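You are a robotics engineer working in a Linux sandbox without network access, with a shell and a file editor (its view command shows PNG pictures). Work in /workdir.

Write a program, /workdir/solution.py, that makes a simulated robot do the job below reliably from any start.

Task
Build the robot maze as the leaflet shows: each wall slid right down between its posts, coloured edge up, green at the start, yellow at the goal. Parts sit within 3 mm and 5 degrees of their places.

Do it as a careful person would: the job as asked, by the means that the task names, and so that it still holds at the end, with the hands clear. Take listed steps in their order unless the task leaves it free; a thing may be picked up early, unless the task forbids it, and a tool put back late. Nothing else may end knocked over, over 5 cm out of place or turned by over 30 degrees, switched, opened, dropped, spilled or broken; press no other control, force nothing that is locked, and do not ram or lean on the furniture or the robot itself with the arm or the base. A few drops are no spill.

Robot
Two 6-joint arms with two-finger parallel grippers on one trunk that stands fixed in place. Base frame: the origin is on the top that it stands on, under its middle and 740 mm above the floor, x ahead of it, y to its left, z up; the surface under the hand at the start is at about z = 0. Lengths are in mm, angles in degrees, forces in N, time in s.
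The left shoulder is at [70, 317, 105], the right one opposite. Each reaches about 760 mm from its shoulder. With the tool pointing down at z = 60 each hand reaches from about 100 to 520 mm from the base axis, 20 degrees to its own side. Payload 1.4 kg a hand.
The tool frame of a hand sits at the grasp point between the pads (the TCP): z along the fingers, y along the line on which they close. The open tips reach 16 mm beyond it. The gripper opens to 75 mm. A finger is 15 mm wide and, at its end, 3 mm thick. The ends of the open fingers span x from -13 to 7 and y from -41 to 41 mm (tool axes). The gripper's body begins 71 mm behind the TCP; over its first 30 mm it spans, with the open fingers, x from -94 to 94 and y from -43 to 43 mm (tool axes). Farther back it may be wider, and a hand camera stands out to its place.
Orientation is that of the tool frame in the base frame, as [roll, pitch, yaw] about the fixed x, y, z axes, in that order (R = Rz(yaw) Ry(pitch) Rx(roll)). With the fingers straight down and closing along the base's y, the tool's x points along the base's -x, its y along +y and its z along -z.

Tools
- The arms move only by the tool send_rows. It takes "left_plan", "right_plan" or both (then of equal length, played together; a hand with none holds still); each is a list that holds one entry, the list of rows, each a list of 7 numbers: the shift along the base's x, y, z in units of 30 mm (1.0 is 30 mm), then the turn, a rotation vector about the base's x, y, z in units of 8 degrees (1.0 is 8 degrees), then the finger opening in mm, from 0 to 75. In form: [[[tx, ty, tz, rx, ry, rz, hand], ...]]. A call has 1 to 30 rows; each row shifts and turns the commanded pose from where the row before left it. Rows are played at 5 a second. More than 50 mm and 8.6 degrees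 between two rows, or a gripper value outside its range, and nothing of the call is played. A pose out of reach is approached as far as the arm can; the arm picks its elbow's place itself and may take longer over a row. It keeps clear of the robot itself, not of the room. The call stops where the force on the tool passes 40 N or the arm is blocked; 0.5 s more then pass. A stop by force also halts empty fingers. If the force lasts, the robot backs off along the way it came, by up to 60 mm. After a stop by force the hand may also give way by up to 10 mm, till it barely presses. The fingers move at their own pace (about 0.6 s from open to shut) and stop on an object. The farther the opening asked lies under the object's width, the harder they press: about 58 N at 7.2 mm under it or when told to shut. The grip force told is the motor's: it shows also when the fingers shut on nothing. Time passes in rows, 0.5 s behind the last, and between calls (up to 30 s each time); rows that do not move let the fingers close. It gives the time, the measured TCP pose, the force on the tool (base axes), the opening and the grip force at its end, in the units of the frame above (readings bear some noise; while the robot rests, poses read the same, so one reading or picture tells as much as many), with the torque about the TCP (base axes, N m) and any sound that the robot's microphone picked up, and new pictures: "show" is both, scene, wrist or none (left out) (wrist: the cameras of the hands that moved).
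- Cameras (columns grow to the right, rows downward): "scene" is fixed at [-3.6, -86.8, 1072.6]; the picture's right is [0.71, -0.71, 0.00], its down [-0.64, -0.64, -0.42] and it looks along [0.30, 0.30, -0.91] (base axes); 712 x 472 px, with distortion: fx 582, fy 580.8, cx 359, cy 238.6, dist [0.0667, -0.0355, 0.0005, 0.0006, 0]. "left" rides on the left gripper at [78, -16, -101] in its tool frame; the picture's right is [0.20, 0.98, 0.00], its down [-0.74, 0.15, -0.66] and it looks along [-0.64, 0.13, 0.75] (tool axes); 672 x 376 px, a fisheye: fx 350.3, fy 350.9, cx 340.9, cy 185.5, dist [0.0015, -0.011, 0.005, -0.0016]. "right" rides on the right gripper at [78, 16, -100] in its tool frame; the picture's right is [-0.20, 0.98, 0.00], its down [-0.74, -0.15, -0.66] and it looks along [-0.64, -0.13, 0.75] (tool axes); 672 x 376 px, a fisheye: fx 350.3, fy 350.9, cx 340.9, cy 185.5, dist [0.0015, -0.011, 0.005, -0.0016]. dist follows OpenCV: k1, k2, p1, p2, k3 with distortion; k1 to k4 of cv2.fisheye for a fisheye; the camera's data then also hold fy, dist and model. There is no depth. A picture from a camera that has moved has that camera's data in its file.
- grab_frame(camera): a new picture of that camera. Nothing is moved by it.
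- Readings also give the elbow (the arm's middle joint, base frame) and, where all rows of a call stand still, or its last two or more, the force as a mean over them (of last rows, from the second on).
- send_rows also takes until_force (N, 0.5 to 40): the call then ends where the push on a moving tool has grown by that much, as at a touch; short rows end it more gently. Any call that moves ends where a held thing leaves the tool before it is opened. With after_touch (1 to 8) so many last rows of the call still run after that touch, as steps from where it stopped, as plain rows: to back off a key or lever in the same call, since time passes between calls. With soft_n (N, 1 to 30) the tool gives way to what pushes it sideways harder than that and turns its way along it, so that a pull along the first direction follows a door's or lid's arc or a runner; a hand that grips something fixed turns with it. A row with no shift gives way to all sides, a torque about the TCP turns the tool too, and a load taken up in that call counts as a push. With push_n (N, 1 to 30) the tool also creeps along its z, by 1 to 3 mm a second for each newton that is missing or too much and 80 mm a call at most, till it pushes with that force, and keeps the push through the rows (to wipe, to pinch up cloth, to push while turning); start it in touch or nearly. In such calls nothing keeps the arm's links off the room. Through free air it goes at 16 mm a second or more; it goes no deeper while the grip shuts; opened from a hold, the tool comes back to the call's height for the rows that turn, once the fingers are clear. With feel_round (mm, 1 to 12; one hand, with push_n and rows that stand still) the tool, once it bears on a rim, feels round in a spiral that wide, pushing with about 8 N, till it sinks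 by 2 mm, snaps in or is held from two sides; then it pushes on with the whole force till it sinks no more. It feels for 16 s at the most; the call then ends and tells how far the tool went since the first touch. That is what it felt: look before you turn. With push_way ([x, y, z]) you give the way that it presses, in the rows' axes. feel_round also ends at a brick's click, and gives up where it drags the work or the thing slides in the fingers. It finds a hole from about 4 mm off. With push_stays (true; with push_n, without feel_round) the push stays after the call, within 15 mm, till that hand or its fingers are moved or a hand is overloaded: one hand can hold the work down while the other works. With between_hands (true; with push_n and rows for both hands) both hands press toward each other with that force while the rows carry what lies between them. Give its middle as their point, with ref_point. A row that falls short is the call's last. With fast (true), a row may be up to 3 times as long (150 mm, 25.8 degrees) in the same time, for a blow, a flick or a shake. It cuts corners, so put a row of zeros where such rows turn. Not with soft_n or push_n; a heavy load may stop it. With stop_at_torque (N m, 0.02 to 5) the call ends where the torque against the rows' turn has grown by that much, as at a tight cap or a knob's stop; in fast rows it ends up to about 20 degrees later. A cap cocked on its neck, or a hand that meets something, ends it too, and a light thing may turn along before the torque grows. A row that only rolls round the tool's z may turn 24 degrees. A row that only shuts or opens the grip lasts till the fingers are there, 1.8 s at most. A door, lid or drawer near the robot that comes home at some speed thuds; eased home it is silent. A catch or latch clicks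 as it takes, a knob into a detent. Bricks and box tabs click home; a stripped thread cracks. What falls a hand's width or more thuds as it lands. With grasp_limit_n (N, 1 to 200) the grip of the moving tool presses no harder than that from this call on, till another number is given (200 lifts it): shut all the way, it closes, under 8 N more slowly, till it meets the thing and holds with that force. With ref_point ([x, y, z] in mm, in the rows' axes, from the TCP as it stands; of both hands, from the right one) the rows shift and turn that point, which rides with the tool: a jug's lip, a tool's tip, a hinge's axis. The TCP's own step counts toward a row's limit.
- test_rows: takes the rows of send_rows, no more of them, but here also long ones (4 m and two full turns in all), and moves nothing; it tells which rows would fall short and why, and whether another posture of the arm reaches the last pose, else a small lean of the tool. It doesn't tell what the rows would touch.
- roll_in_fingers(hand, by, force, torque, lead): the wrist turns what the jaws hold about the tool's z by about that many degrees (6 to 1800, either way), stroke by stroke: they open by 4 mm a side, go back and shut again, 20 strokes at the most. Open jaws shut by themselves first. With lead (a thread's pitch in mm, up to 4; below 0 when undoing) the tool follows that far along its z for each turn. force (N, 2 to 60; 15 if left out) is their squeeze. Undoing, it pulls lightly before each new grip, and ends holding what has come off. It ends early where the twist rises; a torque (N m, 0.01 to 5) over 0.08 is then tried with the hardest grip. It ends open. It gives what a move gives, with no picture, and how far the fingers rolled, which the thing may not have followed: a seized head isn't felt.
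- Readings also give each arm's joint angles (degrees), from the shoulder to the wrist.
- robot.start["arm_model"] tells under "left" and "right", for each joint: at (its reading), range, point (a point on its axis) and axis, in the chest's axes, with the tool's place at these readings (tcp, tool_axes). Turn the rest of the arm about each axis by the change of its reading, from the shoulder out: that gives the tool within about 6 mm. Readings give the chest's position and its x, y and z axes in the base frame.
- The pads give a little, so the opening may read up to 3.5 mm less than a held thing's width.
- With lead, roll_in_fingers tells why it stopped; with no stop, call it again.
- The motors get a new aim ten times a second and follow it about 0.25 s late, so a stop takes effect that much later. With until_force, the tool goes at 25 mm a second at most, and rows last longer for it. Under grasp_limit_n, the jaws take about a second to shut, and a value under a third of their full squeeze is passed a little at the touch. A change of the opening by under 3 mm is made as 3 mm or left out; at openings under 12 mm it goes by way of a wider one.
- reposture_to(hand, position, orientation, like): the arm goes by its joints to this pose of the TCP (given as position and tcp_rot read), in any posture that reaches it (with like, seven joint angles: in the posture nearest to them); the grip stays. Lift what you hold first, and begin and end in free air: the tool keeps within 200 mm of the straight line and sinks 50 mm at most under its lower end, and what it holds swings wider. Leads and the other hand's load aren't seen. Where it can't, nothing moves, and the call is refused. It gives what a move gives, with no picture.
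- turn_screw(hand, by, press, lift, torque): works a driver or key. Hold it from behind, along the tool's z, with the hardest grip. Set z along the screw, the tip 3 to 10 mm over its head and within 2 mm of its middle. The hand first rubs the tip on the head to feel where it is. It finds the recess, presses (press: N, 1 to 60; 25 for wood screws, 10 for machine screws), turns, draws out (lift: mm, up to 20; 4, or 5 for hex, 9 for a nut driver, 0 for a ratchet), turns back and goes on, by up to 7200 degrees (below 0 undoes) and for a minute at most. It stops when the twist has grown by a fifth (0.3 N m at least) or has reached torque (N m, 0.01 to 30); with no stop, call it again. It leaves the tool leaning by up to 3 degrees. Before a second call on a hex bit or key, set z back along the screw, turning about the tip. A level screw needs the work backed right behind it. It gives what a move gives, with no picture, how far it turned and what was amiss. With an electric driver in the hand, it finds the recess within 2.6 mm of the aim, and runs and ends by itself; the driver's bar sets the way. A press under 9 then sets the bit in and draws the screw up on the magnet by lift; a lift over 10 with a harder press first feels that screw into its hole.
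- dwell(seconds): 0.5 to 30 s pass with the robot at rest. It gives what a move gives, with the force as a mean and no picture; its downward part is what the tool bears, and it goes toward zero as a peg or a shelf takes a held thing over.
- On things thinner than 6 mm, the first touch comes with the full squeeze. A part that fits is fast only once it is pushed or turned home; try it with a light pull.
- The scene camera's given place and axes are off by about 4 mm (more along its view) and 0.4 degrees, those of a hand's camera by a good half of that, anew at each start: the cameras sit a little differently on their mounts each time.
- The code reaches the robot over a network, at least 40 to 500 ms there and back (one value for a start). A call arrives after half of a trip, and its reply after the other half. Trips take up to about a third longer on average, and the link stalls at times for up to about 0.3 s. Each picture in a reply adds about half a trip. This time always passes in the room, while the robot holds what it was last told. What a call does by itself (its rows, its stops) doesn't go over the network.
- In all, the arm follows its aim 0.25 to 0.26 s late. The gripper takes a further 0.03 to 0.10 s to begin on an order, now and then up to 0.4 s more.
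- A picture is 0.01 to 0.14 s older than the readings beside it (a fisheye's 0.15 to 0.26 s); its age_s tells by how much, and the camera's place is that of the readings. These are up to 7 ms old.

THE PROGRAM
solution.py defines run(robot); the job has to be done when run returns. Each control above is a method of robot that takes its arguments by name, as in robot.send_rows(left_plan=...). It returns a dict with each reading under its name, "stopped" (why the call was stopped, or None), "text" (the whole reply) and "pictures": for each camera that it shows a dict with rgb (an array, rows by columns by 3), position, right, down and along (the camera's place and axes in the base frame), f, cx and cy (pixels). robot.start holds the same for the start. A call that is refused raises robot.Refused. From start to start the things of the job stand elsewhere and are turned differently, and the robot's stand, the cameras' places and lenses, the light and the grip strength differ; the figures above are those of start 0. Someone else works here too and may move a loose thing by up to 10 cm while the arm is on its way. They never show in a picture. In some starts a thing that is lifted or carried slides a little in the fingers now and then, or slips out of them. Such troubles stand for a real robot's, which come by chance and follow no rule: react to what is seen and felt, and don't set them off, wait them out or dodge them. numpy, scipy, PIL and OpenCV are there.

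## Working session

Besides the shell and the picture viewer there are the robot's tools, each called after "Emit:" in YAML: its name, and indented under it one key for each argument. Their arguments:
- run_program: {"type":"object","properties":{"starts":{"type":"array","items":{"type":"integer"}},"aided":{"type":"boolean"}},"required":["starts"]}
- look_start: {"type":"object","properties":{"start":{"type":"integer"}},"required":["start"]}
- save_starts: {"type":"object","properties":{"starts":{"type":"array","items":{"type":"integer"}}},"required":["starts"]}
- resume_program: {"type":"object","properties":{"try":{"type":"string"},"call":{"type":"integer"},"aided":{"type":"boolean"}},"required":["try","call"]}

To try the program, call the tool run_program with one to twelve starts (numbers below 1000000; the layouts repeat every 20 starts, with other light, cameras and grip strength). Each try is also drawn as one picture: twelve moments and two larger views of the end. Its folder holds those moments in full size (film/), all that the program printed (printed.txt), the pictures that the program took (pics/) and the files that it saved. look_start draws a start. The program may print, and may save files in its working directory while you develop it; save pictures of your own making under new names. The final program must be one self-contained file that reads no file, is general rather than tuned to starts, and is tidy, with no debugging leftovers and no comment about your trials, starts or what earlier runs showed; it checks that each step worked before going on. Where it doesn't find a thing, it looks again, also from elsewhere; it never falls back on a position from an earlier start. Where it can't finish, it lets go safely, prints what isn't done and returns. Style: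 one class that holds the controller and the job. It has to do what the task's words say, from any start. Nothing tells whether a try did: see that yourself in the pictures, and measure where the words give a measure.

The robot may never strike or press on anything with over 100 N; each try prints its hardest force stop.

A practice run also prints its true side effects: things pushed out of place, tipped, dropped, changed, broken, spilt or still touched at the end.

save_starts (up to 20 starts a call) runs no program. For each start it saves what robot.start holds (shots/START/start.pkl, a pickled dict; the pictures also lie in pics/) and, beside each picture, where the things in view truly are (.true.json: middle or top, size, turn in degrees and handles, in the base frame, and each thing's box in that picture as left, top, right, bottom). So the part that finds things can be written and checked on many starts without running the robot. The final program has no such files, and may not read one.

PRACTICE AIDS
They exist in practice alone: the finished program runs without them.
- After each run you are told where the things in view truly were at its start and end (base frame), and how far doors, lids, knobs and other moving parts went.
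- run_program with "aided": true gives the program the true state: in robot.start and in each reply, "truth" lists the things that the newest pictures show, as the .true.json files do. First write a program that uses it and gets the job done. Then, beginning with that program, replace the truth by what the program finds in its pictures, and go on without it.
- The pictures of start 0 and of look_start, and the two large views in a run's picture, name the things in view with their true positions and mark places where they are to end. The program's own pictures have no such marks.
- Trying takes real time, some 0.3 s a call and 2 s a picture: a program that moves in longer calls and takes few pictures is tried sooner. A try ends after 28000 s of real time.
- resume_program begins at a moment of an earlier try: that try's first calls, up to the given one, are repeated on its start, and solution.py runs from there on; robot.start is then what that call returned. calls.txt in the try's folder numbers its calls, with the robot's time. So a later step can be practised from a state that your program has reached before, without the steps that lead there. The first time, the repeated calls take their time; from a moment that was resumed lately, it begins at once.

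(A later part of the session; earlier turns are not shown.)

```bash
cd /workdir && wc -l main.py && sed -n 1,420p main.py
```

```text
977 main.py
"""Builds the robot maze: takes each wall by its faces and slides it down between its posts.

Poses are 4 x 4 matrices, lengths in mm, angles in degrees. The world frame is the base frame
as the scene camera gives it; the hand camera measures the hand against the board in that frame.
"""
from collections import namedtuple
from types import SimpleNamespace

import cv2
import numpy as np
from numpy.linalg import inv, norm
from scipy.spatial.transform import Rotation

DARK, LIGHT, TEAL, WOOD, RED, GREEN, YELLOW, OTHER, HAND = range(9)
TINT = np.array([(.27, .27, .28), (.72, .71, .69), (.30, .58, .57), (.66, .50, .31), (.72, .16, .15),
                 (.24, .66, .34), (.95, .78, .12), (.5, .5, .5), (.2, .2, .2)])
NAME = {RED: "red", GREEN: "green", YELLOW: "yellow"}

# The kit. The board's frame lies on the middle of its top, with x up the leaflet's plan and y to its left.
PITCH, BOARD_TOP, RACK_TOP, POST_HEIGHT = 90.0, 12.0, 7.0, 32.0
WALL_HEIGHT, MAT_EDGE = 32.0, 120.0
START_TILE, GOAL_TILE = np.array([-45.0, 90.0, 0.0]), np.array([45.0, -90.0, 0.0])
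# The leaflet's walls in the order of its steps: step, colour, middle and heading on the board.
LEAFLET = [(2, YELLOW, 90, -90, 90), (2, RED, 90, 0, 90), (2, RED, 90, 90, 90),
           (3, RED, 45, 135, 0), (3, GREEN, -45, 135, 0),
           (4, RED, -45, 45, 0), (4, RED, 45, -45, 0),
           (5, RED, -45, -135, 0),
           (6, RED, -90, 0, 90), (6, RED, -90, -90, 90)]

EDGES = np.array([(0, 1), (1, 2), (2, 3), (3, 0), (4, 5), (5, 6), (6, 7), (7, 4), (0, 4), (1, 5), (2, 6), (3, 7)])
FACES = np.array([(0, 2, 1), (4, 5, 6), (0, 1, 5), (1, 2, 6), (2, 3, 7), (3, 0, 4)])
JOINTS = [0, 1, 3, 4, 5, 6]
DOWN = np.diag([-1.0, 1.0, -1.0, 1.0])

Body = namedtuple("Body", "corners colours")


def frame(x=0.0, y=0.0, z=0.0, rx=0.0, ry=0.0, rz=0.0):
    """The pose with this shift and this rotation vector."""
    pose = np.eye(4)
    pose[:3, :3] = cv2.Rodrigues(np.radians([float(rx), float(ry), float(rz)]))[0]
    pose[:3, 3] = x, y, z
    return pose


def offset(a, b):
    """Shift and rotation vector that take pose b to pose a, in the axes that both are given in."""
    turn = Rotation.from_matrix(a[:3, :3] @ b[:3, :3].T).as_rotvec(degrees=True)
    return np.r_[a[:3, 3] - b[:3, 3], turn]


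def nudged(pose, step):
    """The pose after such a shift and turn."""
    out = frame(*(pose[:3, 3] + step[:3]), *step[3:])
    out[:3, :3] = out[:3, :3] @ pose[:3, :3]
    return out


def lifted(pose, by):
    return frame(z=by) @ pose


def carry(pose, points):
    return points @ pose[:3, :3].T + pose[:3, 3]


def heading(axis):
    return np.degrees(np.arctan2(axis[1], axis[0]))


def block(x, y, z, top_x=None, top_y=None):
    """The corners of a box, or of a frustum where its top is given."""
    def ring(xs, ys, height):
        (x0, x1), (y0, y1) = sorted(xs), sorted(ys)
        return [(x0, y0, height), (x1, y0, height), (x1, y1, height), (x0, y1, height)]
    return np.array(ring(x, y, z[0]) + ring(top_x or x, top_y or y, z[1]), float)


def body(parts):
    return Body(np.array([p[0] for p in parts]).reshape(-1, 8, 3), np.array([p[1] for p in parts], int))


def placed(pose, thing):
    return Body(carry(pose, thing.corners), thing.colours)


def joined(things):
    things = [body([])] + list(things)
    return Body(np.concatenate([t.corners for t in things]), np.concatenate([t.colours for t in things]))


def wall_body(colour):
    """A wall about its middle: x along it, z toward the coloured edge."""
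    parts = [(block((-38.3, 38.3), (-4, 4), (9.6, 16)), colour),
             (block((-38.3, 38.3), (-4, 4), (-16, 9.6)), LIGHT)]
    parts += [(block((38.3 * s, 42 * s), (-1.55, 1.55), (-16, 16)), LIGHT) for s in (-1, 1)]
    return body(parts)


def wall_at(colour, pose):
    return SimpleNamespace(colour=colour, pose=pose, sure=False)


def apart(a, b):
    """The level distance between two walls' middles."""
    return norm(a.pose[:2, 3] - b.pose[:2, 3])


def sits_at(place, wall):
    """Whether a wall that was seen (None: none was) is right down in a place."""
    if wall is None:
        return False
    miss = offset(wall.pose, place.pose)
    return norm(miss[:3]) < 2.6 and norm(miss[3:]) < 4


def post_places():
    return np.array([(i * PITCH, j * PITCH, 0) for i in (-1, 0, 1) for j in (-1.5, -.5, .5, 1.5)])


def board_body():
    parts = [(block((-MAT_EDGE, MAT_EDGE), (-172, 172), (-12, -9)), TEAL),
             (block((-104.8, 104.8), (-149.8, 149.8), (-9, 0)), DARK),
             (block((-30.1, 30.1), (-30.1, 30.1), (0, .1)) + START_TILE, GREEN),
             (block((-30.1, 30.1), (-30.1, 30.1), (0, .1)) + GOAL_TILE, YELLOW)]
    for post in post_places():
        parts.append((block((-2.5, 2.5), (-2.5, 2.5), (0, 31)) + post, LIGHT))
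        for a in (-1, 1):
            for b in (-1, 1):
                x, y = (2 * a, 6.1 * a), (2 * b, 6.1 * b)
                parts.append((block(x, y, (0, 30)) + post, LIGHT))
                parts.append((block(x, y, (30, 32.2), (3.5 * a, 5.3 * a), (3.5 * b, 5.3 * b)) + post, LIGHT))
    return body(parts)


def racks_body():
    """The two racks beside the board and the mat under them, in the board's frame."""
    parts = []
    for y in (-226, 226):
        parts.append((block((-MAT_EDGE, MAT_EDGE), (-56, 56), (-12, -9)) + (0, y, 0), TEAL))
        parts.append((block((-109, 109), (-46, 46), (-9, -5)) + (0, y, 0), WOOD))
        parts += [(block((4.7 * s, 8.7 * s), (-33, 33), (-5, 3)) + (x, y, 0), WOOD)
                  for x in range(-92, 93, 46) for s in (-1, 1)]
    return body(parts)


def hand_body(opening):
    """What of the gripper may hide things from its camera, in the tool frame, with a margin."""
    inner = max(opening / 2 - 2.5, 0)
    parts = [(block((-62, 20), (s * inner, s * (opening / 2 + 27)), (-62, 18.5),
                    (-11, 10), (s * inner, s * (opening / 2 + 5.5))), HAND) for s in (-1, 1)]
    return body(parts + [(block((-94, 30), (-75, 75), (-95, -55)), HAND)])


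def hue_and_light(colours):
    """Colours as their shares of red, green and blue, which shade leaves alone, and their brightness."""
    total = colours.sum(-1, keepdims=True)
    return np.concatenate([(colours + .03) / (total + .09), total / 3], -1)


def project(picture, points):
    """Pixels of points in the camera's frame."""
    x, y, z = points[..., 0], points[..., 1], points[..., 2]
    k = picture["dist"]
    if picture["model"] == "fisheye":
        r = np.hypot(x, y) + 1e-12
        t = np.arctan2(r, z)
        s = t * (1 + t**2 * (k[0] + t**2 * (k[1] + t**2 * (k[2] + t**2 * k[3])))) / r
        u, v = x * s, y * s
    else:
        x, y = x / z, y / z
        r2 = x * x + y * y
        s = 1 + r2 * (k[0] + r2 * (k[1] + r2 * k[4]))
        u = x * s + 2 * k[2] * x * y + k[3] * (r2 + 2 * x * x)
        v = y * s + k[2] * (r2 + 2 * y * y) + 2 * k[3] * x * y
    return np.stack([picture["f"] * u + picture["cx"], picture["fy"] * v + picture["cy"]], -1)


def rays(picture, pixels):
    """Unit rays of pixels in the camera's frame."""
    x, y = (pixels[..., 0] - picture["cx"]) / picture["f"], (pixels[..., 1] - picture["cy"]) / picture["fy"]
    k = picture["dist"]
    if picture["model"] == "fisheye":
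        t = d = np.hypot(x, y) + 1e-12
        for _ in range(3):
            t = d / (1 + t**2 * (k[0] + t**2 * (k[1] + t**2 * (k[2] + t**2 * k[3]))))
        return np.stack([x * np.sin(t) / d, y * np.sin(t) / d, np.cos(t)], -1)
    a, b = x, y
    for _ in range(5):
        r2 = a * a + b * b
        s = 1 + r2 * (k[0] + r2 * (k[1] + r2 * k[4]))
        a, b = ((x - 2 * k[2] * a * b - k[3] * (r2 + 2 * a * a)) / s,
                (y - k[2] * (r2 + 2 * b * b) - 2 * k[3] * a * b) / s)
    out = np.stack([a, b, np.ones_like(a)], -1)
    return out / norm(out, axis=-1, keepdims=True)


def cast(corners, directions):
    """For each ray from the origin the first solid that it meets (-1: none) and how far off."""
    a, b, c = (corners[:, FACES[:, i]] for i in range(3))
    normal = np.cross(b - a, c - a)
    level = (normal * a).sum(-1)
    middle = corners.mean(1)
    reach = (middle**2).sum(1) - ((corners - middle[:, None])**2).sum(-1).max(1)
    least = np.where(reach > 0, np.sqrt(np.abs(reach)), -np.inf).astype(np.float32)
    i, j = np.nonzero(directions.astype(np.float32) @ middle.T.astype(np.float32) > least)
    slope = np.einsum("kfc,kc->kf", normal[j], directions[i]) + 1e-15
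    t = level[j] / slope
    enter, leave = np.where(slope < 0, t, -np.inf).max(1), np.where(slope > 0, t, np.inf).min(1)
    keep = np.nonzero((enter < leave) & (enter > 0))[0]
    keep = keep[np.argsort(-enter[keep])]
    solid, depth = np.full(len(directions), -1), np.full(len(directions), np.inf)
    solid[i[keep]], depth[i[keep]] = j[keep], enter[keep]
    return solid, depth


class MazeBuilder:
    TRAVEL = 105.0
    GRIP_RISE = 14.0
    LEAD_IN = np.array([1.5, 2.0, 3.0, -3.0, 1.5, 1.8])

    def __init__(self, robot):
        self.robot = robot
        self.mishaps = (RuntimeError, robot.Refused)
        self.reply = robot.start
        model = robot.start["arm_model"]["left"]
        chest = np.eye(4)
        chest[:3, :3], chest[:3, 3] = np.array(robot.start["chest axes"]).T, robot.start["chest position"]
        self.home_joints = np.array(model["at"])[JOINTS]
        self.limits = np.array(model["range"])[JOINTS] + [2.5, -2.5]
        self.pivots = carry(chest, np.array(model["point"])[JOINTS])
        axes = np.array(model["axis"])[JOINTS] @ chest[:3, :3].T
        self.axes = axes / norm(axes, axis=1, keepdims=True)
        tool = frame(*model["tcp"])
        tool[:3, :3] = Rotation.from_matrix(np.array(model["tool_axes"]).T).as_matrix()
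        self.home_tool = chest @ tool
        self.aim = self.read_tool()
        self.mount = inv(self.aim) @ self.camera_pose(robot.start["pictures"]["left"])
        self.grip = 75.0
        self.sightings = []
        self.weights = None
        self.board = None
        self.board_shape = board_body()
        self.loose = []
        self.tried = []
        self.built = {}
        self.held = None
        self.taken_from = None
        self.pad_side = 0.0

    # ------------------------------------------------------------------ the arm

    def read_tool(self):
        pose = frame(*self.reply["left_position"])
        pose[:3, :3] = Rotation.from_euler("xyz", self.reply["left_tcp_rot"], degrees=True).as_matrix()
        return pose

    def forward(self, joints):
        """The tool's pose at these joint angles, and how it moves with each of them."""
        pose, pivots, axes = np.eye(4), [], []
        for pivot, axis, angle in zip(self.pivots, self.axes, joints - self.home_joints):
            pivots.append(carry(pose, pivot))
            axes.append(pose[:3, :3] @ axis)
            turn = frame(0, 0, 0, *(axis * angle))
            turn[:3, 3] = pivot - turn[:3, :3] @ pivot
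            pose = pose @ turn
        pose, axes = pose @ self.home_tool, np.array(axes)
        return pose, np.r_[np.radians(np.cross(axes, pose[:3, 3] - np.array(pivots))).T, axes.T]

    def inverse(self, pose):
        """Joint angles within their limits that come nearest to the pose."""
        wrist = carry(pose, np.array([-45.0, 0, -130])) - self.pivots[0]
        swing = heading(wrist) * self.axes[0][2]
        roll = heading(-pose[:3, 0]) - heading(wrist)
        joints = np.clip([swing, 15, 100, 65, 90, (roll + 180) % 360 - 180], *self.limits.T)
        for _ in range(30):
            now, jacobian = self.forward(joints)
            error, free = offset(pose, now), np.ones(6, bool)
            for _ in range(2):
                part = jacobian * free
                step = np.linalg.solve(part.T @ part + .01 * np.eye(6), part.T @ error)
                free &= ~((joints <= self.limits[:, 0]) & (step < 0) | (joints >= self.limits[:, 1]) & (step > 0))
            joints = np.clip(joints + step / max(1, np.abs(step).max() / 20), *self.limits.T)
            if np.abs(step).max() < 2e-3:
                break
        return joints

    def reachable(self, poses):
        """These poses, with the tool leaning where the arm cannot hold it as asked."""
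        return [self.forward(self.inverse(pose))[0] for pose in poses]

    def error_terms(self, joints):
        """How joint offsets, the camera's mount, the world's place and sag each put the hand off its reading."""
        pose, jacobian = self.forward(joints)
        mount = np.kron(np.eye(2), pose[:3, :3]) * [2, 2, 3, .4, .4, .4]
        world = np.eye(6) * [10, 10, 3, .3, .3, .6]
        world[:3, 3:] = np.radians(np.cross(world[3:, 3:], pose[:3, 3] - self.board[:3, 3])).T
        sag = (jacobian * jacobian[2] / 5)[:, 1:4]
        return np.c_[2 * jacobian, mount, world, sag], pose[:3, 3]

    @staticmethod
    def kernel(a, b):
        near = np.exp(-.5 * (norm(a[1] - b[1]) / 150)**2)
        return a[0] @ b[0].T + near * np.diag([1, 1, 1, .6, .6, .3])**2

    def learn(self, read, true):
        """Adds a sighting to the Gaussian process that tells the hand's true pose from its reading."""
        terms = self.error_terms(self.inverse(read))
        self.sightings = self.sightings[-39:] + [(terms, offset(true, read))]
        gram = np.block([[self.kernel(a, b) for b, _ in self.sightings] for a, _ in self.sightings])
        noise = np.tile([.5, .5, .4, .15, .15, .15], len(self.sightings))**2
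        seen = np.concatenate([s for _, s in self.sightings])
        self.weights = np.linalg.solve(gram + np.diag(noise), seen).reshape(-1, 6)

    def misreading(self, read):
        if not self.sightings:
            return np.zeros(6)
        terms = self.error_terms(self.inverse(read))
        return sum(self.kernel(terms, s) @ w for (s, _), w in zip(self.sightings, self.weights))

    def as_read(self, true):
        """What the arm reads when the hand truly is at this pose."""
        read = true
        for _ in range(2):
            read = nudged(true, -self.misreading(read))
        return read

    def hand(self):
        read = self.read_tool()
        return nudged(read, self.misreading(read))

    def line(self, start, end, pace=35.0, turn=8.0):
        """Poses from start to end, a row apart; the wrist turns by way of the middle of its range."""
        yaws = [heading(-p[:3, 0]) for p in (start, end)]
        first, last = (frame(rz=-yaw)[:3, :3] @ p[:3, :3] for yaw, p in zip(yaws, (start, end)))
        lean = Rotation.from_matrix(last @ first.T).as_rotvec(degrees=True)
        shift = end[:3, 3] - start[:3, 3]
        count = int(max(1, np.ceil(norm(shift) / pace), np.ceil((abs(yaws[1] - yaws[0]) + norm(lean)) / turn)))
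        poses = []
        for s in np.arange(1, count + 1) / count:
            pose = frame(*(start[:3, 3] + s * shift), rz=yaws[0] + s * (yaws[1] - yaws[0]))
            pose[:3, :3] = pose[:3, :3] @ frame(0, 0, 0, *(s * lean))[:3, :3] @ first
            poses.append(pose)
        return poses

    def play(self, poses, grip=None, show="none"):
        """Sends the hand through these poses; a stop or a pose out of reach raises an error."""
        self.grip = self.grip if grip is None else float(grip)
        poses = [pose for step in zip([self.aim] + poses, poses) for pose in self.line(*step, 45, 8.4)]
        for first in range(0, len(poses), 30):
            rows, aim = [], self.aim
            for pose in poses[first:first + 30]:
                rows.append([*map(float, offset(pose, aim) / [30, 30, 30, 8, 8, 8]), self.grip])
                aim = pose
            last = first + 30 >= len(poses)
            self.reply = self.robot.send_rows(left_plan=[rows], show=show if last else "none")
            self.aim = aim
            if self.reply["stopped"] or "out of reach" in self.reply["text"]:
                self.aim = self.read_tool()
                raise RuntimeError(self.reply["stopped"] or "a pose was out of reach")

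    def slide(self, end, pace, show="none"):
        self.play(self.reachable(self.line(self.aim, end, pace)), show=show)

    def rise(self, by, show="none"):
        self.slide(lifted(self.aim, by), 9, show)

    def route(self, end):
        """Poses to `end` that pass over everything on the mat."""
        if norm(end[:2, 3] - self.aim[:2, 3]) < 25 and norm(offset(end, self.aim)[3:]) < 12:
            return self.line(self.aim, end, 15)
        ups = [lifted(p, max(0, self.TRAVEL - p[2, 3])) for p in (self.aim, end)]
        poses = self.line(self.aim, ups[0], 20) + self.line(*ups) + self.line(ups[1], end, 20)
        return self.reachable(poses[:-1]) + [end]

    def settle(self, target, grip=None):
        """Comes down to a reading with every joint turning its usual way, so that friction leaves the same lag
        each time; from then on, moves count from where the hand came to rest."""
        joints = self.inverse(target)
        lead = [self.forward(np.clip(joints - s * self.LEAD_IN, *(self.limits + [-2, 2]).T))[0]
                for s in (1, 1, .7, .45, .25, .1, 0, 0, 0)]
        self.play(self.route(lead[0]) + lead[1:], grip, "wrist")
        self.aim = self.read_tool()

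    # ------------------------------------------------------------------ seeing

    @staticmethod
    def camera_pose(picture):
        pose = frame(*picture["position"])
        axes = np.stack([picture["right"], picture["down"], picture["along"]], 1)
        pose[:3, :3] = Rotation.from_matrix(axes).as_matrix()
        return pose

    def view(self, camera):
        """The newest picture of a camera with its colour cast taken out, and where the camera is thought to be."""
        if camera not in (self.reply.get("pictures") or {}):
            self.reply = {**self.reply, **self.robot.grab_frame(camera=camera)}
        picture = self.reply["pictures"][camera]
        image = picture["rgb"].astype(np.float32) / 255
        some = image[::5, ::5].reshape(-1, 3) + .01
        tint = np.ones(3, np.float32)
        for limit in (1.6, 1.3, 1.15):
            even = some / tint
            grey = some[(even.max(1) < limit * even.min(1)) & (some.max(1) < .97) & (some.min(1) > .08)]
            if len(grey) > 100:
                tint = np.median(grey / grey.mean(1, keepdims=True), axis=0)
        image /= tint
        view = SimpleNamespace(camera=camera, picture=picture, image=image, layers=hue_and_light(image),
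                               pose=self.camera_pose(picture), gripper=body([]))
        if camera == "left":
            view.read = view.pose @ inv(self.mount)
            view.pose = nudged(view.read, self.misreading(view.read)) @ self.mount
            view.gripper = placed(inv(self.mount) @ frame(y=self.pad_side), hand_body(self.reply["left_opening"]))
        return view

    @staticmethod
    def outline(view, thing, others, spacing):
        """Points on the visible edges of a body in the camera's frame, with the colours on their two sides."""
        picture, corners = view.picture, thing.corners
        scene = joined([thing, others, view.gripper])
```

```bash
cd /workdir && sed -n 420,900p main.py
```

```text
        scene = joined([thing, others, view.gripper])
        colours = np.r_[scene.colours, OTHER]
        solid = np.repeat(np.arange(len(corners)), 12)
        a, b = corners[:, EDGES[:, 0]].reshape(-1, 3), corners[:, EDGES[:, 1]].reshape(-1, 3)
        length = picture["f"] * norm(a / norm(a, axis=1)[:, None] - b / norm(b, axis=1)[:, None], axis=1)
        count = np.where((length > 3) & (thing.colours[solid] != TEAL), np.maximum(1, length // spacing), 0).astype(int)
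        edge = np.repeat(np.arange(len(a)), count)
        share = (np.arange(len(edge)) - np.repeat(np.cumsum(count) - count, count) + .5) / count[edge]
        points = a[edge] + share[:, None] * (b - a)[edge]
        pixels = project(picture, points)
        inside = (points[:, 2] > 10) & (pixels > 3).all(1) & (pixels < np.array(view.image.shape[1::-1]) - 4).all(1)
        edge, points, pixels = edge[inside], points[inside], pixels[inside]
        normals = (project(picture, points + 1e-3 * (b - a)[edge]) - pixels)[:, ::-1] * [-1, 1]
        normals /= norm(normals, axis=1, keepdims=True) + 1e-12
        (left, near), (right, far) = (cast(scene.corners, rays(picture, pixels + s * normals)) for s in (-.15, .15))
        sides = colours[np.stack([left, right], 1)]
        low, high = sides.min(1), sides.max(1)
        keep = (((left == solid[edge]) ^ (right == solid[edge])) & (np.minimum(near, far) > norm(points, axis=1) - 4)
                & (low != high) & ((high < OTHER) | (high == OTHER) & (low >= RED)))
        points, pixels, normals, sides = points[keep], pixels[keep], normals[keep], sides[keep]
        keep = np.ones(len(points), bool)
        for side, s in enumerate((-2.2, 2.2)):
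            keep &= colours[cast(scene.corners, rays(picture, pixels + s * normals))[0]] == sides[:, side]
        step = np.diff(hue_and_light(TINT)[sides[keep]], axis=1)[:, 0]
        mix = step * np.where(sides[keep].max(1, keepdims=True) >= TEAL, [1, 1, 1, 0], [0, 0, 0, 1])
        return SimpleNamespace(points=points[keep], pixels=pixels[keep], normals=normals[keep], sides=sides[keep],
                               mix=(mix / (mix * step).sum(1, keepdims=True)).astype(np.float32))

    @staticmethod
    def sample(view, line, pixels):
        """How far the picture has gone over from an edge's first colour to its second, at pixels (edge, n, 2)."""
        pixels = pixels.astype(np.float32)
        colour = cv2.remap(view.layers, pixels[..., 0], pixels[..., 1], cv2.INTER_LINEAR, borderMode=cv2.BORDER_REPLICATE)
        return np.einsum("enc,ec->en", colour, line.mix)

    def best_shift(self, view, line, reach):
        """The shift in the picture at which most of an outline's edges show."""
        steps = np.arange(-reach, reach + .1, 2.0)
        shifts = np.stack(np.meshgrid(steps, steps), -1).reshape(-1, 2)
        rise = sum(s * self.sample(view, line, (line.pixels + 2 * s * line.normals)[:, None] + shifts) for s in (-1, 1))
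        score = np.clip(rise, -.2, .5).mean(0) - .03 * (norm(shifts, axis=1) / reach)**2
        return shifts[score.argmax()]

    def find_edges(self, view, line, pixels, reach):
        """Where each edge shows along its normal within reach of these pixels, and how clearly (0 to 1)."""
        steps = np.arange(-reach - 2, reach + 2.1, .5)
        across = pixels[:, None] + steps[:, None] * line.normals[:, None]
        along = (line.normals[:, ::-1] * [1, -1])[:, None]
        profile = sum(self.sample(view, line, across + s * along) for s in (-1.2, 0, 1.2)) / 3
        rise = (profile[:, 4:] + profile[:, 3:-1] - profile[:, 1:-3] - profile[:, :-4]) / 2
        before, here, after, steps = rise[:, :-2], rise[:, 1:-1], rise[:, 2:], steps[3:-3]
        score = np.where((here >= before) & (here > after) & (here > .09),
                         np.minimum(here, .35) * np.exp(-.5 * (steps / (reach + 1))**2), 0)
        best = np.arange(len(score)), score.argmax(1)
        bend = np.minimum(before[best] - 2 * here[best] + after[best], -1e-6)
        found = score[best] > 0
        at = np.where(found, steps[best[1]] + .25 * (before[best] - after[best]) / bend, 0)
        ends = (pixels[:, None] + (at[:, None] + [-1.5, 1.5])[..., None] * line.normals[:, None]).astype(np.float32)
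        first, second = cv2.remap(view.layers, ends[..., 0], ends[..., 1], cv2.INTER_LINEAR)[..., 3].T + .03
        at = at + 1.2 * (line.mix[:, 3] == 0) * (second - first) / (second + first)
        return pixels + at[:, None] * line.normals, found * np.minimum(here[best] / .3, 1)

    def align(self, view, thing, prior, spread, others, reaches=(6, 3, 2), search=0, start=None, spacing=4.0):
        """Fits a body's outline to the picture. Poses are in the camera's frame; `spread` tells how far the body
        may be off `prior` along and about its own axes."""
        pose = prior if start is None else start
        stiffness, bleed = np.diag(1 / np.r_[spread, .6]**2), 0.0
        fit = SimpleNamespace(pose=pose, share=0.0, count=0, seen=np.zeros((0, 3)), doubt=np.array(spread, float))
        for stage, reach in enumerate(reaches):
            line = self.outline(view, placed(pose, thing), others, spacing)
            if len(line.points) < 8:
                return fit
            shift = self.best_shift(view, line, search) if search and not stage else 0
            target, clear = self.find_edges(view, line, line.pixels + shift, reach)
            own = carry(inv(pose), line.points)
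            outward = (line.sides >= RED) * (line.sides <= YELLOW) @ [1.0, -1.0]
            for turn in range(5):
                points = carry(pose, own)
                pixels = project(view.picture, points)
                miss = ((target - pixels) * line.normals).sum(1) - bleed * outward
                slope = np.stack([((project(view.picture, points + .01 * axis) - pixels) * line.normals).sum(1) * 100
                                  for axis in pose[:3, :3].T], 1)
                jacobian = np.c_[slope, np.radians(np.cross(own, slope)), outward]
                rest = miss if turn else miss - line.normals @ (shift * np.ones(2))
                weight = clear / (1 + (rest / (reach / 3 if turn else reach))**2)
                normal = jacobian.T @ (jacobian * weight[:, None]) + stiffness
                drift = np.r_[offset(inv(prior) @ pose, np.eye(4)), bleed]
                step = np.linalg.solve(normal, jacobian.T @ (weight * miss) - stiffness @ drift)
                pose, bleed = pose @ frame(*step[:6]), bleed + step[6]
        good = (clear > 0) & (np.abs(miss) < 1.2)
        return SimpleNamespace(pose=pose, share=good.mean(), count=int(good.sum()), seen=own[good],
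                               doubt=np.sqrt(np.diag(inv(normal)))[:6])

    @staticmethod
    def mask(view, colour):
        """Where a view shows one of the kit's colours."""
        r, g, b = np.moveaxis(cv2.GaussianBlur(view.image, (0, 0), .6), -1, 0)
        if colour == RED:
            mask = (r > 1.7 * g) & (r > 1.6 * b) & (r - g > .12)
        elif colour == GREEN:
            mask = (g > 1.35 * r) & (g > 1.3 * b) & (g - b > .08)
        else:
            mask = (g > 2 * b) & (r > .95 * g) & (r < 1.5 * g) & (g - b > .2)
        return mask.astype(np.uint8)

    def patches(self, view, colour):
        """The pixels of each patch of one of the kit's colours."""
        count, labels, stats, _ = cv2.connectedComponentsWithStats(self.mask(view, colour), connectivity=4)
        found = []
        for i in range(1, count):
            x, y, w, h, area = stats[i]
            if area >= 25:
                found.append(np.argwhere(labels[y:y + h, x:x + w] == i)[:, ::-1] + [float(x), float(y)])
        return found

    @staticmethod
    def footprint(view, pixels, height):
        """Middle, heading, length and width of a patch, taken to lie level at this height."""
        way = rays(view.picture, pixels) @ view.pose[:3, :3].T
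        points = (view.pose[:3, 3] + way * ((height - view.pose[2, 3]) / np.minimum(way[:, 2], -.05))[:, None])[:, :2]
        (x, y), (length, width), angle = cv2.minAreaRect(points.astype(np.float32))
        if width > length:
            length, width, angle = width, length, angle + 90
        return SimpleNamespace(middle=np.array([x, y, height]), heading=angle, length=length, width=width, pixels=pixels)

    def tile_pairs(self, view):
        """Green and yellow squares that lie as far apart as the board's start and goal."""
        squares = [[f for f in (self.footprint(view, p, BOARD_TOP) for p in self.patches(view, colour))
                    if 35 < f.width and f.length < 90] for colour in (GREEN, YELLOW)]
        return [(s, g) for s in squares[0] for g in squares[1]
                if abs(norm(s.middle - g.middle) - norm(START_TILE - GOAL_TILE)) < 35]

    def board_between(self, start, goal):
        turn = heading(goal.middle - start.middle) - heading(GOAL_TILE - START_TILE)
        return frame(*((start.middle + goal.middle) / 2), rz=turn)

    def find_board(self, view):
        """The board's pose from a view whose camera pose is taken as true, or None."""
        guesses = [self.board_between(*pair) for pair in self.tile_pairs(view)]
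        if self.board is not None:
            guesses.append(self.board)
        best = None
        for guess in guesses:
            walls = joined(placed(inv(view.pose) @ guess @ inv(self.board) @ w.pose, wall_body(w.colour))
                           for w in self.built.values())
            fit = self.align(view, self.board_shape, inv(view.pose) @ guess, (20, 20, .01, .01, .01, 10), walls, (6, 4, 2))
            if fit.share > .5 and (best is None or fit.count > best.count):
                best = fit
        return best and view.pose @ best.pose

    def walls_in(self, view, but=None):
        """All walls that are known of, in the camera's frame."""
        walls = [*self.loose, *self.built.values()]
        things = [placed(inv(view.pose) @ w.pose, wall_body(w.colour)) for w in walls if w is not but]
        if self.held and self.held is not but and view.camera == "left":
            things.append(placed(inv(self.mount) @ self.held.pose, wall_body(self.held.colour)))
        return joined(things)

    def backdrop(self, view, but=None):
        return joined([placed(inv(view.pose) @ self.board, self.board_shape), self.walls_in(view, but)])

    def locate(self, view):
        """Corrects a hand view's pose by the board and learns from it; tells whether that worked."""
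        prior = inv(view.pose) @ self.board
        spread = (4, 4, 4, 2, 2, 2) if self.sightings else (30, 30, 15, 6, 6, 6)
        starts = [prior]
        if not self.sightings:
            starts += [inv(view.pose) @ self.board_between(*pair) for pair in self.tile_pairs(view)]
        best = None
        for start in starts[::-1]:
            for search, reaches in ((10, (6, 3, 2)), (24, (14, 10, 6, 3, 2))):
                fit = self.align(view, self.board_shape, prior, spread, self.walls_in(view), reaches, search, start)
                best = fit if best is None or fit.share > best.share else best
                if best.share > .8:
                    break
        if best.share < .7 or best.count < 60:
            return False
        view.pose = self.board @ inv(best.pose)
        self.learn(view.read, view.pose @ inv(self.mount))
        return True

    def spot_walls(self, view):
        """The walls that stand in full sight off their places."""
        found = []
        board = placed(inv(view.pose) @ self.board, self.board_shape)
        for colour in NAME:
            for pixels in self.patches(view, colour):
                cap = self.footprint(view, pixels, RACK_TOP + WALL_HEIGHT - 2)
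                if not (55 < cap.length < 100 and cap.width < 24 and norm(cap.middle - self.board[:3, 3]) < 450):
                    continue
                if any(norm(cap.middle[:2] - w.pose[:2, 3]) < 15 for w in self.built.values()):
                    continue
                pose = frame(*cap.middle[:2], RACK_TOP + WALL_HEIGHT / 2, rz=cap.heading)
                depth, reaches = (3, (6, 3, 2)) if norm(view.pose[:3, 3] - cap.middle) < 400 else (.1, (3, 2, 2))
                fit = self.align(view, wall_body(colour), inv(view.pose) @ pose, (10, 10, depth, .3, .3, 10), board,
                                 reaches, spacing=3.0)
                if fit.share > .6:
                    found.append(wall_at(colour, view.pose @ fit.pose))
        return found

    def update_loose(self, view):
        """Notes the walls that a view shows and returns them. One behind the mat may be a drawing on the leaflet,
        so it is not sure until it shows at the same place from two sides."""
        seen = self.spot_walls(view)
        for wall in seen:
            wall.eye = view.pose[:3, 3]
            wall.sure = ((inv(self.board) @ wall.pose)[0, 3] < MAT_EDGE
                         or any(w.sure or norm(w.eye - wall.eye) > 80 for w in self.loose if apart(w, wall) < 14))
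        self.loose = seen + [w for w in self.loose if all(apart(w, s) > 14 for s in seen)]
        return seen

    def refit(self, view, wall):
        """Measures a standing wall anew in a hand view; tells whether it is still there."""
        fit = self.align(view, wall_body(wall.colour), inv(view.pose) @ wall.pose, (4, 4, 3, .4, .4, 3),
                         self.backdrop(view, wall), (6, 3, 2), 10, spacing=3.0)
        if fit.share > .6:
            wall.pose = view.pose @ fit.pose
        return fit.share > .6

    def between_posts(self, view, place):
        """The wall that a hand view shows between the posts of a place, however high it sits there, or None."""
        backdrop, wall, share = self.backdrop(view, place), None, .65
        for height in range(0, 36, 5):
            fit = self.align(view, wall_body(place.colour), inv(view.pose) @ lifted(place.pose, height),
                             (1, 2, 5, 1, 3, 2), backdrop, (5, 3, 2), spacing=3.0)
            if fit.count >= 50 and fit.share > share:
                wall, share = wall_at(place.colour, view.pose @ fit.pose), fit.share
            if share > .92:
                break
        return wall

    def top_shows(self, view, wall):
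        """Whether a view has a wall's colour all along its top."""
        top = np.array([(x, 0, WALL_HEIGHT / 2 - 1) for x in range(-30, 31, 6)])
        pixels = project(view.picture, carry(inv(view.pose) @ wall.pose, top)).astype(np.float32)
        return cv2.remap(self.mask(view, wall.colour), pixels[None], None, cv2.INTER_NEAREST).mean() > .7

    def check_held(self, view):
        """Measures by its two ends how the wall sits in the fingers; gives that pose, or None."""
        wall, backdrop = self.held, self.backdrop(view, self.held)
        prior = inv(self.mount) @ wall.pose
        sleeve = body([(block((inv(wall.pose)[0, 3] - 13, 33), (-9, 9), (-17, 17)), HAND)])

        def fitted(start, spread, reaches, search=0):
            bare = SimpleNamespace(**{**vars(view), "gripper": placed(start, sleeve)})
            fit = self.align(bare, wall_body(wall.colour), prior, spread, backdrop, reaches, search, start, 2.0)
            fit.whole = np.sum(fit.seen[:, 0] > 38) >= 2
            return fit

        best = fitted(prior, (2, 1, 3, .4, 1.5, .5), (5, 3, 2))
        shift = project(view.picture, carry(best.pose, best.seen)) - project(view.picture, carry(prior, best.seen))
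        wall.sure = wall.sure and norm(shift, axis=1).max(initial=0) < 1.5
        if best.share < .8 or not (best.whole or wall.sure):
            slid = (10, 1, 10, .4, 10, .5)
            fits = [fitted(prior @ frame(ry=tilt), slid, (8, 5, 3), 30) for tilt in (0, -10, 10)]
            rough = max(fits, key=lambda f: f.share).pose
            sight = inv(prior)[:3, :3] @ carry(rough, np.array([-38.3, 0, 16])) * [1, 0, 1]
            fits = [fitted(rough @ frame(*(depth * sight / norm(sight))), slid, (5, 3, 2)) for depth in range(-6, 13, 3)]
            best = max([best, *fits], key=lambda f: f.share + .25 * f.whole - .003 * norm(offset(f.pose, prior)))
        if best.share < .6:
            return None
        if best.doubt[2] < 1 or norm(best.pose[:3, 3] - prior[:3, 3]) > 2.5:
            wall.pose = self.mount @ best.pose
            self.pad_side = wall.pose[1, 3]
        wall.sure = wall.sure or best.whole
        return self.mount @ best.pose

    # ------------------------------------------------------------------ finding things

    def hover(self, x, y, z, turn):
        """Brings the hand to a place over the board, for a look."""
        self.settle(self.as_read(self.board @ frame(x, y, z, rz=turn) @ DOWN), None if self.held else 34)

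    def park(self):
        """Takes the arm out of the scene camera's way."""
        self.hover(-140, 260, 115, 30)

    def seek_board(self):
        """Finds the board from above, or else with the hand's camera from one place after another."""
        for x, y in ((130, 540), (240, 420), (260, 280), (260, 120), (330, 280)):
            self.board = self.find_board(self.view("scene"))
            if self.board is not None:
                return
            self.settle(frame(x, y, 150) @ DOWN)
            view = self.view("left")
            for pair in self.tile_pairs(view):
                self.board = self.board_between(*pair)
                if self.locate(view):
                    return
            self.board = None
        raise RuntimeError("the board was not found")

    def calibrate(self):
        """Measures the hand against the board from three places."""
        self.sightings = []
        for place in ((-50, 0, 130, 0), (-20, 60, 100, 0), (-20, -60, 100, -45)):
            self.hover(*place)
            self.locate(self.view("left"))
        if not self.sightings:
            raise RuntimeError("the hand's camera did not make out the board")

    def take_stock(self):
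        """Looks from above for the board and the loose walls, in case they have moved; returns that view."""
        self.park()
        view = self.view("scene")
        board = self.find_board(view)
        if board is not None and norm(offset(board, self.board)) > 5:
            for wall in self.built.values():
                wall.pose = board @ inv(self.board) @ wall.pose
            self.board, self.loose = board, []
            self.calibrate()
        self.update_loose(view)
        return view

    def room_beside(self, wall):
        """How far from a wall's middle plane the nearest thing stands, where the fingers go down."""
        points = [carry(self.board, post_places() + [x, y, 0]) for x in (-6, 6) for y in (-6, 6)]
        rim = np.array([(x, y, 0) for x in np.linspace(-42, 42, 15) for y in (-4, 4)])
        points += [carry(w.pose, rim) for w in [*self.loose, *self.built.values()] if w is not wall]
        points = carry(inv(wall.pose), np.concatenate(points))
        return np.abs(points[np.abs(points[:, 0]) < 24, 1]).min(initial=100)

    def choose(self, place):
        """A loose wall for a place: near it, with room for the fingers and seldom tried before.
        None if a look round shows none."""
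        def tries(wall):
            return sum(apart(wall, w) < 20 for w in self.tried)

        lookouts = [(-40, 220, 45), (-40, -220, -45), (-50, 0, 0), (70, 220, 30), (70, -220, -30)]
        while not (options := [w for w in self.loose if w.colour == place.colour and w.sure and tries(w) < 5]):
            if not lookouts:
                return None
            x, y, turn = lookouts.pop(0)
            self.hover(x, y, 125, turn)
            for camera in ("left", "scene"):
                self.update_loose(self.view(camera))
        self.tried.append(min(options, key=lambda w: apart(w, place) + 50 * max(0, 22 - self.room_beside(w))
                              + 500 * tries(w)))
        return self.tried[-1]

    def on_wall(self):
        """The hand's pose in the frame of a wall that it is to take."""
        return frame(z=self.GRIP_RISE) @ DOWN @ frame(y=-self.pad_side)

    def facing(self, pose, hand_on_wall):
        """The wall's pose or its half turn, whichever lets the wrist stay nearer the middle of its range."""
        def strain(option):
            hand = option @ hand_on_wall
            joints = self.inverse(hand)
            return abs(joints[5]) + 10 * norm(offset(self.forward(joints)[0], hand))
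        return min((pose, pose @ frame(rz=180)), key=strain)

    def look_at(self, wall, height):
        """The view from over a wall, with the open fingers in line with it."""
        self.settle(self.as_read(self.facing(wall.pose, self.on_wall()) @ frame(x=-10, z=height) @ self.on_wall()), 34)
        return self.view("left")

    def approach(self, wall):
        """Goes over a loose wall and returns it as it is seen from there."""
        view = self.look_at(wall, 55)
        self.loose = [w for w in self.loose if w is not wall]
        for seen in self.update_loose(view):
            if seen.colour == wall.colour and apart(seen, wall) < 20:
                return seen
        raise RuntimeError("the wall is no longer where it was")

    def inspect(self, place, view):
        """The wall that a hand view shows at a place, or None."""
        self.loose = [w for w in self.loose if apart(w, place) > 15]
        if not self.locate(view):
            raise RuntimeError("the board could not be made out")
        return self.between_posts(view, place)

    # ------------------------------------------------------------------ the job

    def holding(self):
        return self.grip == 0 and 5.5 < self.reply["left_opening"] < 9

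    def pick(self, wall):
        """Takes the wall under the hand by the middle of its faces and lifts it."""
        on_wall = self.on_wall()
        wall.pose = self.facing(wall.pose, on_wall)
        opening = np.clip(2 * (self.room_beside(wall) - 11), 16, 26)
        error = offset(wall.pose @ frame(z=26) @ on_wall, self.hand())
        for _ in range(5):
            self.settle(nudged(self.aim, error), opening)
            if not self.refit(self.view("left"), wall):
                raise RuntimeError("the wall is no longer where it was")
            error = offset(wall.pose @ frame(z=26) @ on_wall, self.hand())
            along, across, _ = np.abs(error[:3] @ wall.pose[:3, :3])
            if along < 2.5 and across < (opening - 8) / 9 and norm(error[3:]) < 1.5:
                break
        down = self.as_read(wall.pose @ on_wall)
        self.slide(lifted(down, 6), 6)
        for _ in range(3):
            short = self.read_tool()[2, 3] - down[2, 3]
            if not 2 < short < 13:
                break
            self.rise(-short)
        if self.read_tool()[2, 3] - down[2, 3] > 5:
            raise RuntimeError("the fingers did not get down beside the wall")
        self.play([self.aim] * 4, 0)
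        if not self.holding():
            raise RuntimeError("the fingers did not close on the wall")
        self.loose = [w for w in self.loose if w is not wall]
        x, _, z = (inv(self.hand()) @ wall.pose)[:3, 3]
        self.held = wall_at(wall.colour, frame(x, self.pad_side, z) @ DOWN)
        self.taken_from = self.read_tool() @ self.held.pose
        self.rise(45, show="wrist")
        if not self.holding():
            raise RuntimeError("the wall has left the fingers")
        self.check_held(self.view("left"))

    def gauge(self, slot):
        """The hand's true pose, the held wall's lean, and how far its lower corners are off those of its slot."""
        view = self.view("left")
        if not self.holding():
            raise RuntimeError("the wall has left the fingers")
        held = self.check_held(view) if self.locate(view) else None
        if held is None:
            raise RuntimeError("the board or the held wall could not be made out")
        hand = view.pose @ inv(self.mount)
        pose = inv(slot) @ hand @ held
        corners = np.array([(-42, 0, -16), (42, 0, -16)])
        return hand, norm(offset(pose, np.eye(4))[3:]), carry(pose, corners) - corners

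    def line_up(self, slot):
        """Brings the held wall squarely over its grooves, just clear of the posts; returns the hand's true pose."""
        target = self.as_read(lifted(slot, POST_HEIGHT + 18) @ inv(self.held.pose))
        for attempt in range(10):
            self.settle(target)
            hand, lean, miss = self.gauge(slot)
            if attempt and np.abs(miss[:, :2]).max() < min(.6 + .15 * attempt, 1.5) and lean < 1.2:
                return hand
            target = nudged(self.aim, offset(lifted(slot, POST_HEIGHT + 5) @ inv(self.held.pose), hand))
        raise RuntimeError("the wall could not be lined up")

    def insert(self, place):
        """Slides the held wall down between its posts, and lets go once it is seen to stand on the board."""
        slot = self.facing(place.pose, inv(self.held.pose))
        hand = self.line_up(slot)
        down = nudged(self.aim, offset(self.as_read(slot @ inv(self.held.pose)), self.as_read(hand)))
        way = self.line(self.aim, down, 3.5)
        self.play(way[:-6] + [way[-7]], show="wrist")
        _, lean, miss = self.gauge(slot)
        if miss[:, 2].mean() > POST_HEIGHT - 6 or np.abs(miss[:, :2]).max() > 2 or lean > 3:
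            raise RuntimeError("the wall did not enter its grooves")
        self.play(way[-6:])
        for _ in range(3):
            self.play([lifted(self.aim, -6)] * 2, show="wrist")
            hand, lean, miss = self.gauge(slot)
            height = miss[:, 2].mean()
            if height < 1.8:
                return self.release(down)
            if lean > 2.5:
                square = offset(lifted(slot, height) @ inv(self.held.pose), hand)
                down = nudged(down, square)
                self.play(self.line(self.aim, nudged(self.aim, square)) * 2)
        raise RuntimeError("the wall did not go right down")

    def release(self, eased):
        """Eases the push to this pose, opens the fingers and lifts them clear."""
        self.play(self.reachable([eased] * 2))
        self.play([self.aim] * 2, 22)
        self.held = None
        self.rise(45, show="wrist")

    def put_back(self):
        """Stands the held wall where it was taken from."""
        down = self.taken_from @ inv(self.held.pose)
        target = lifted(down, 18)
        for _ in range(2):
            self.settle(target)
            target = nudged(self.aim, offset(lifted(down, 14), self.aim))
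        self.slide(lifted(down, -4), 4)
        self.release(down)

    def withdraw(self):
        """Lifts the hand clear after a mishap; it keeps a wall that it still holds."""
        if self.held and self.holding():
            self.held.sure = False
```

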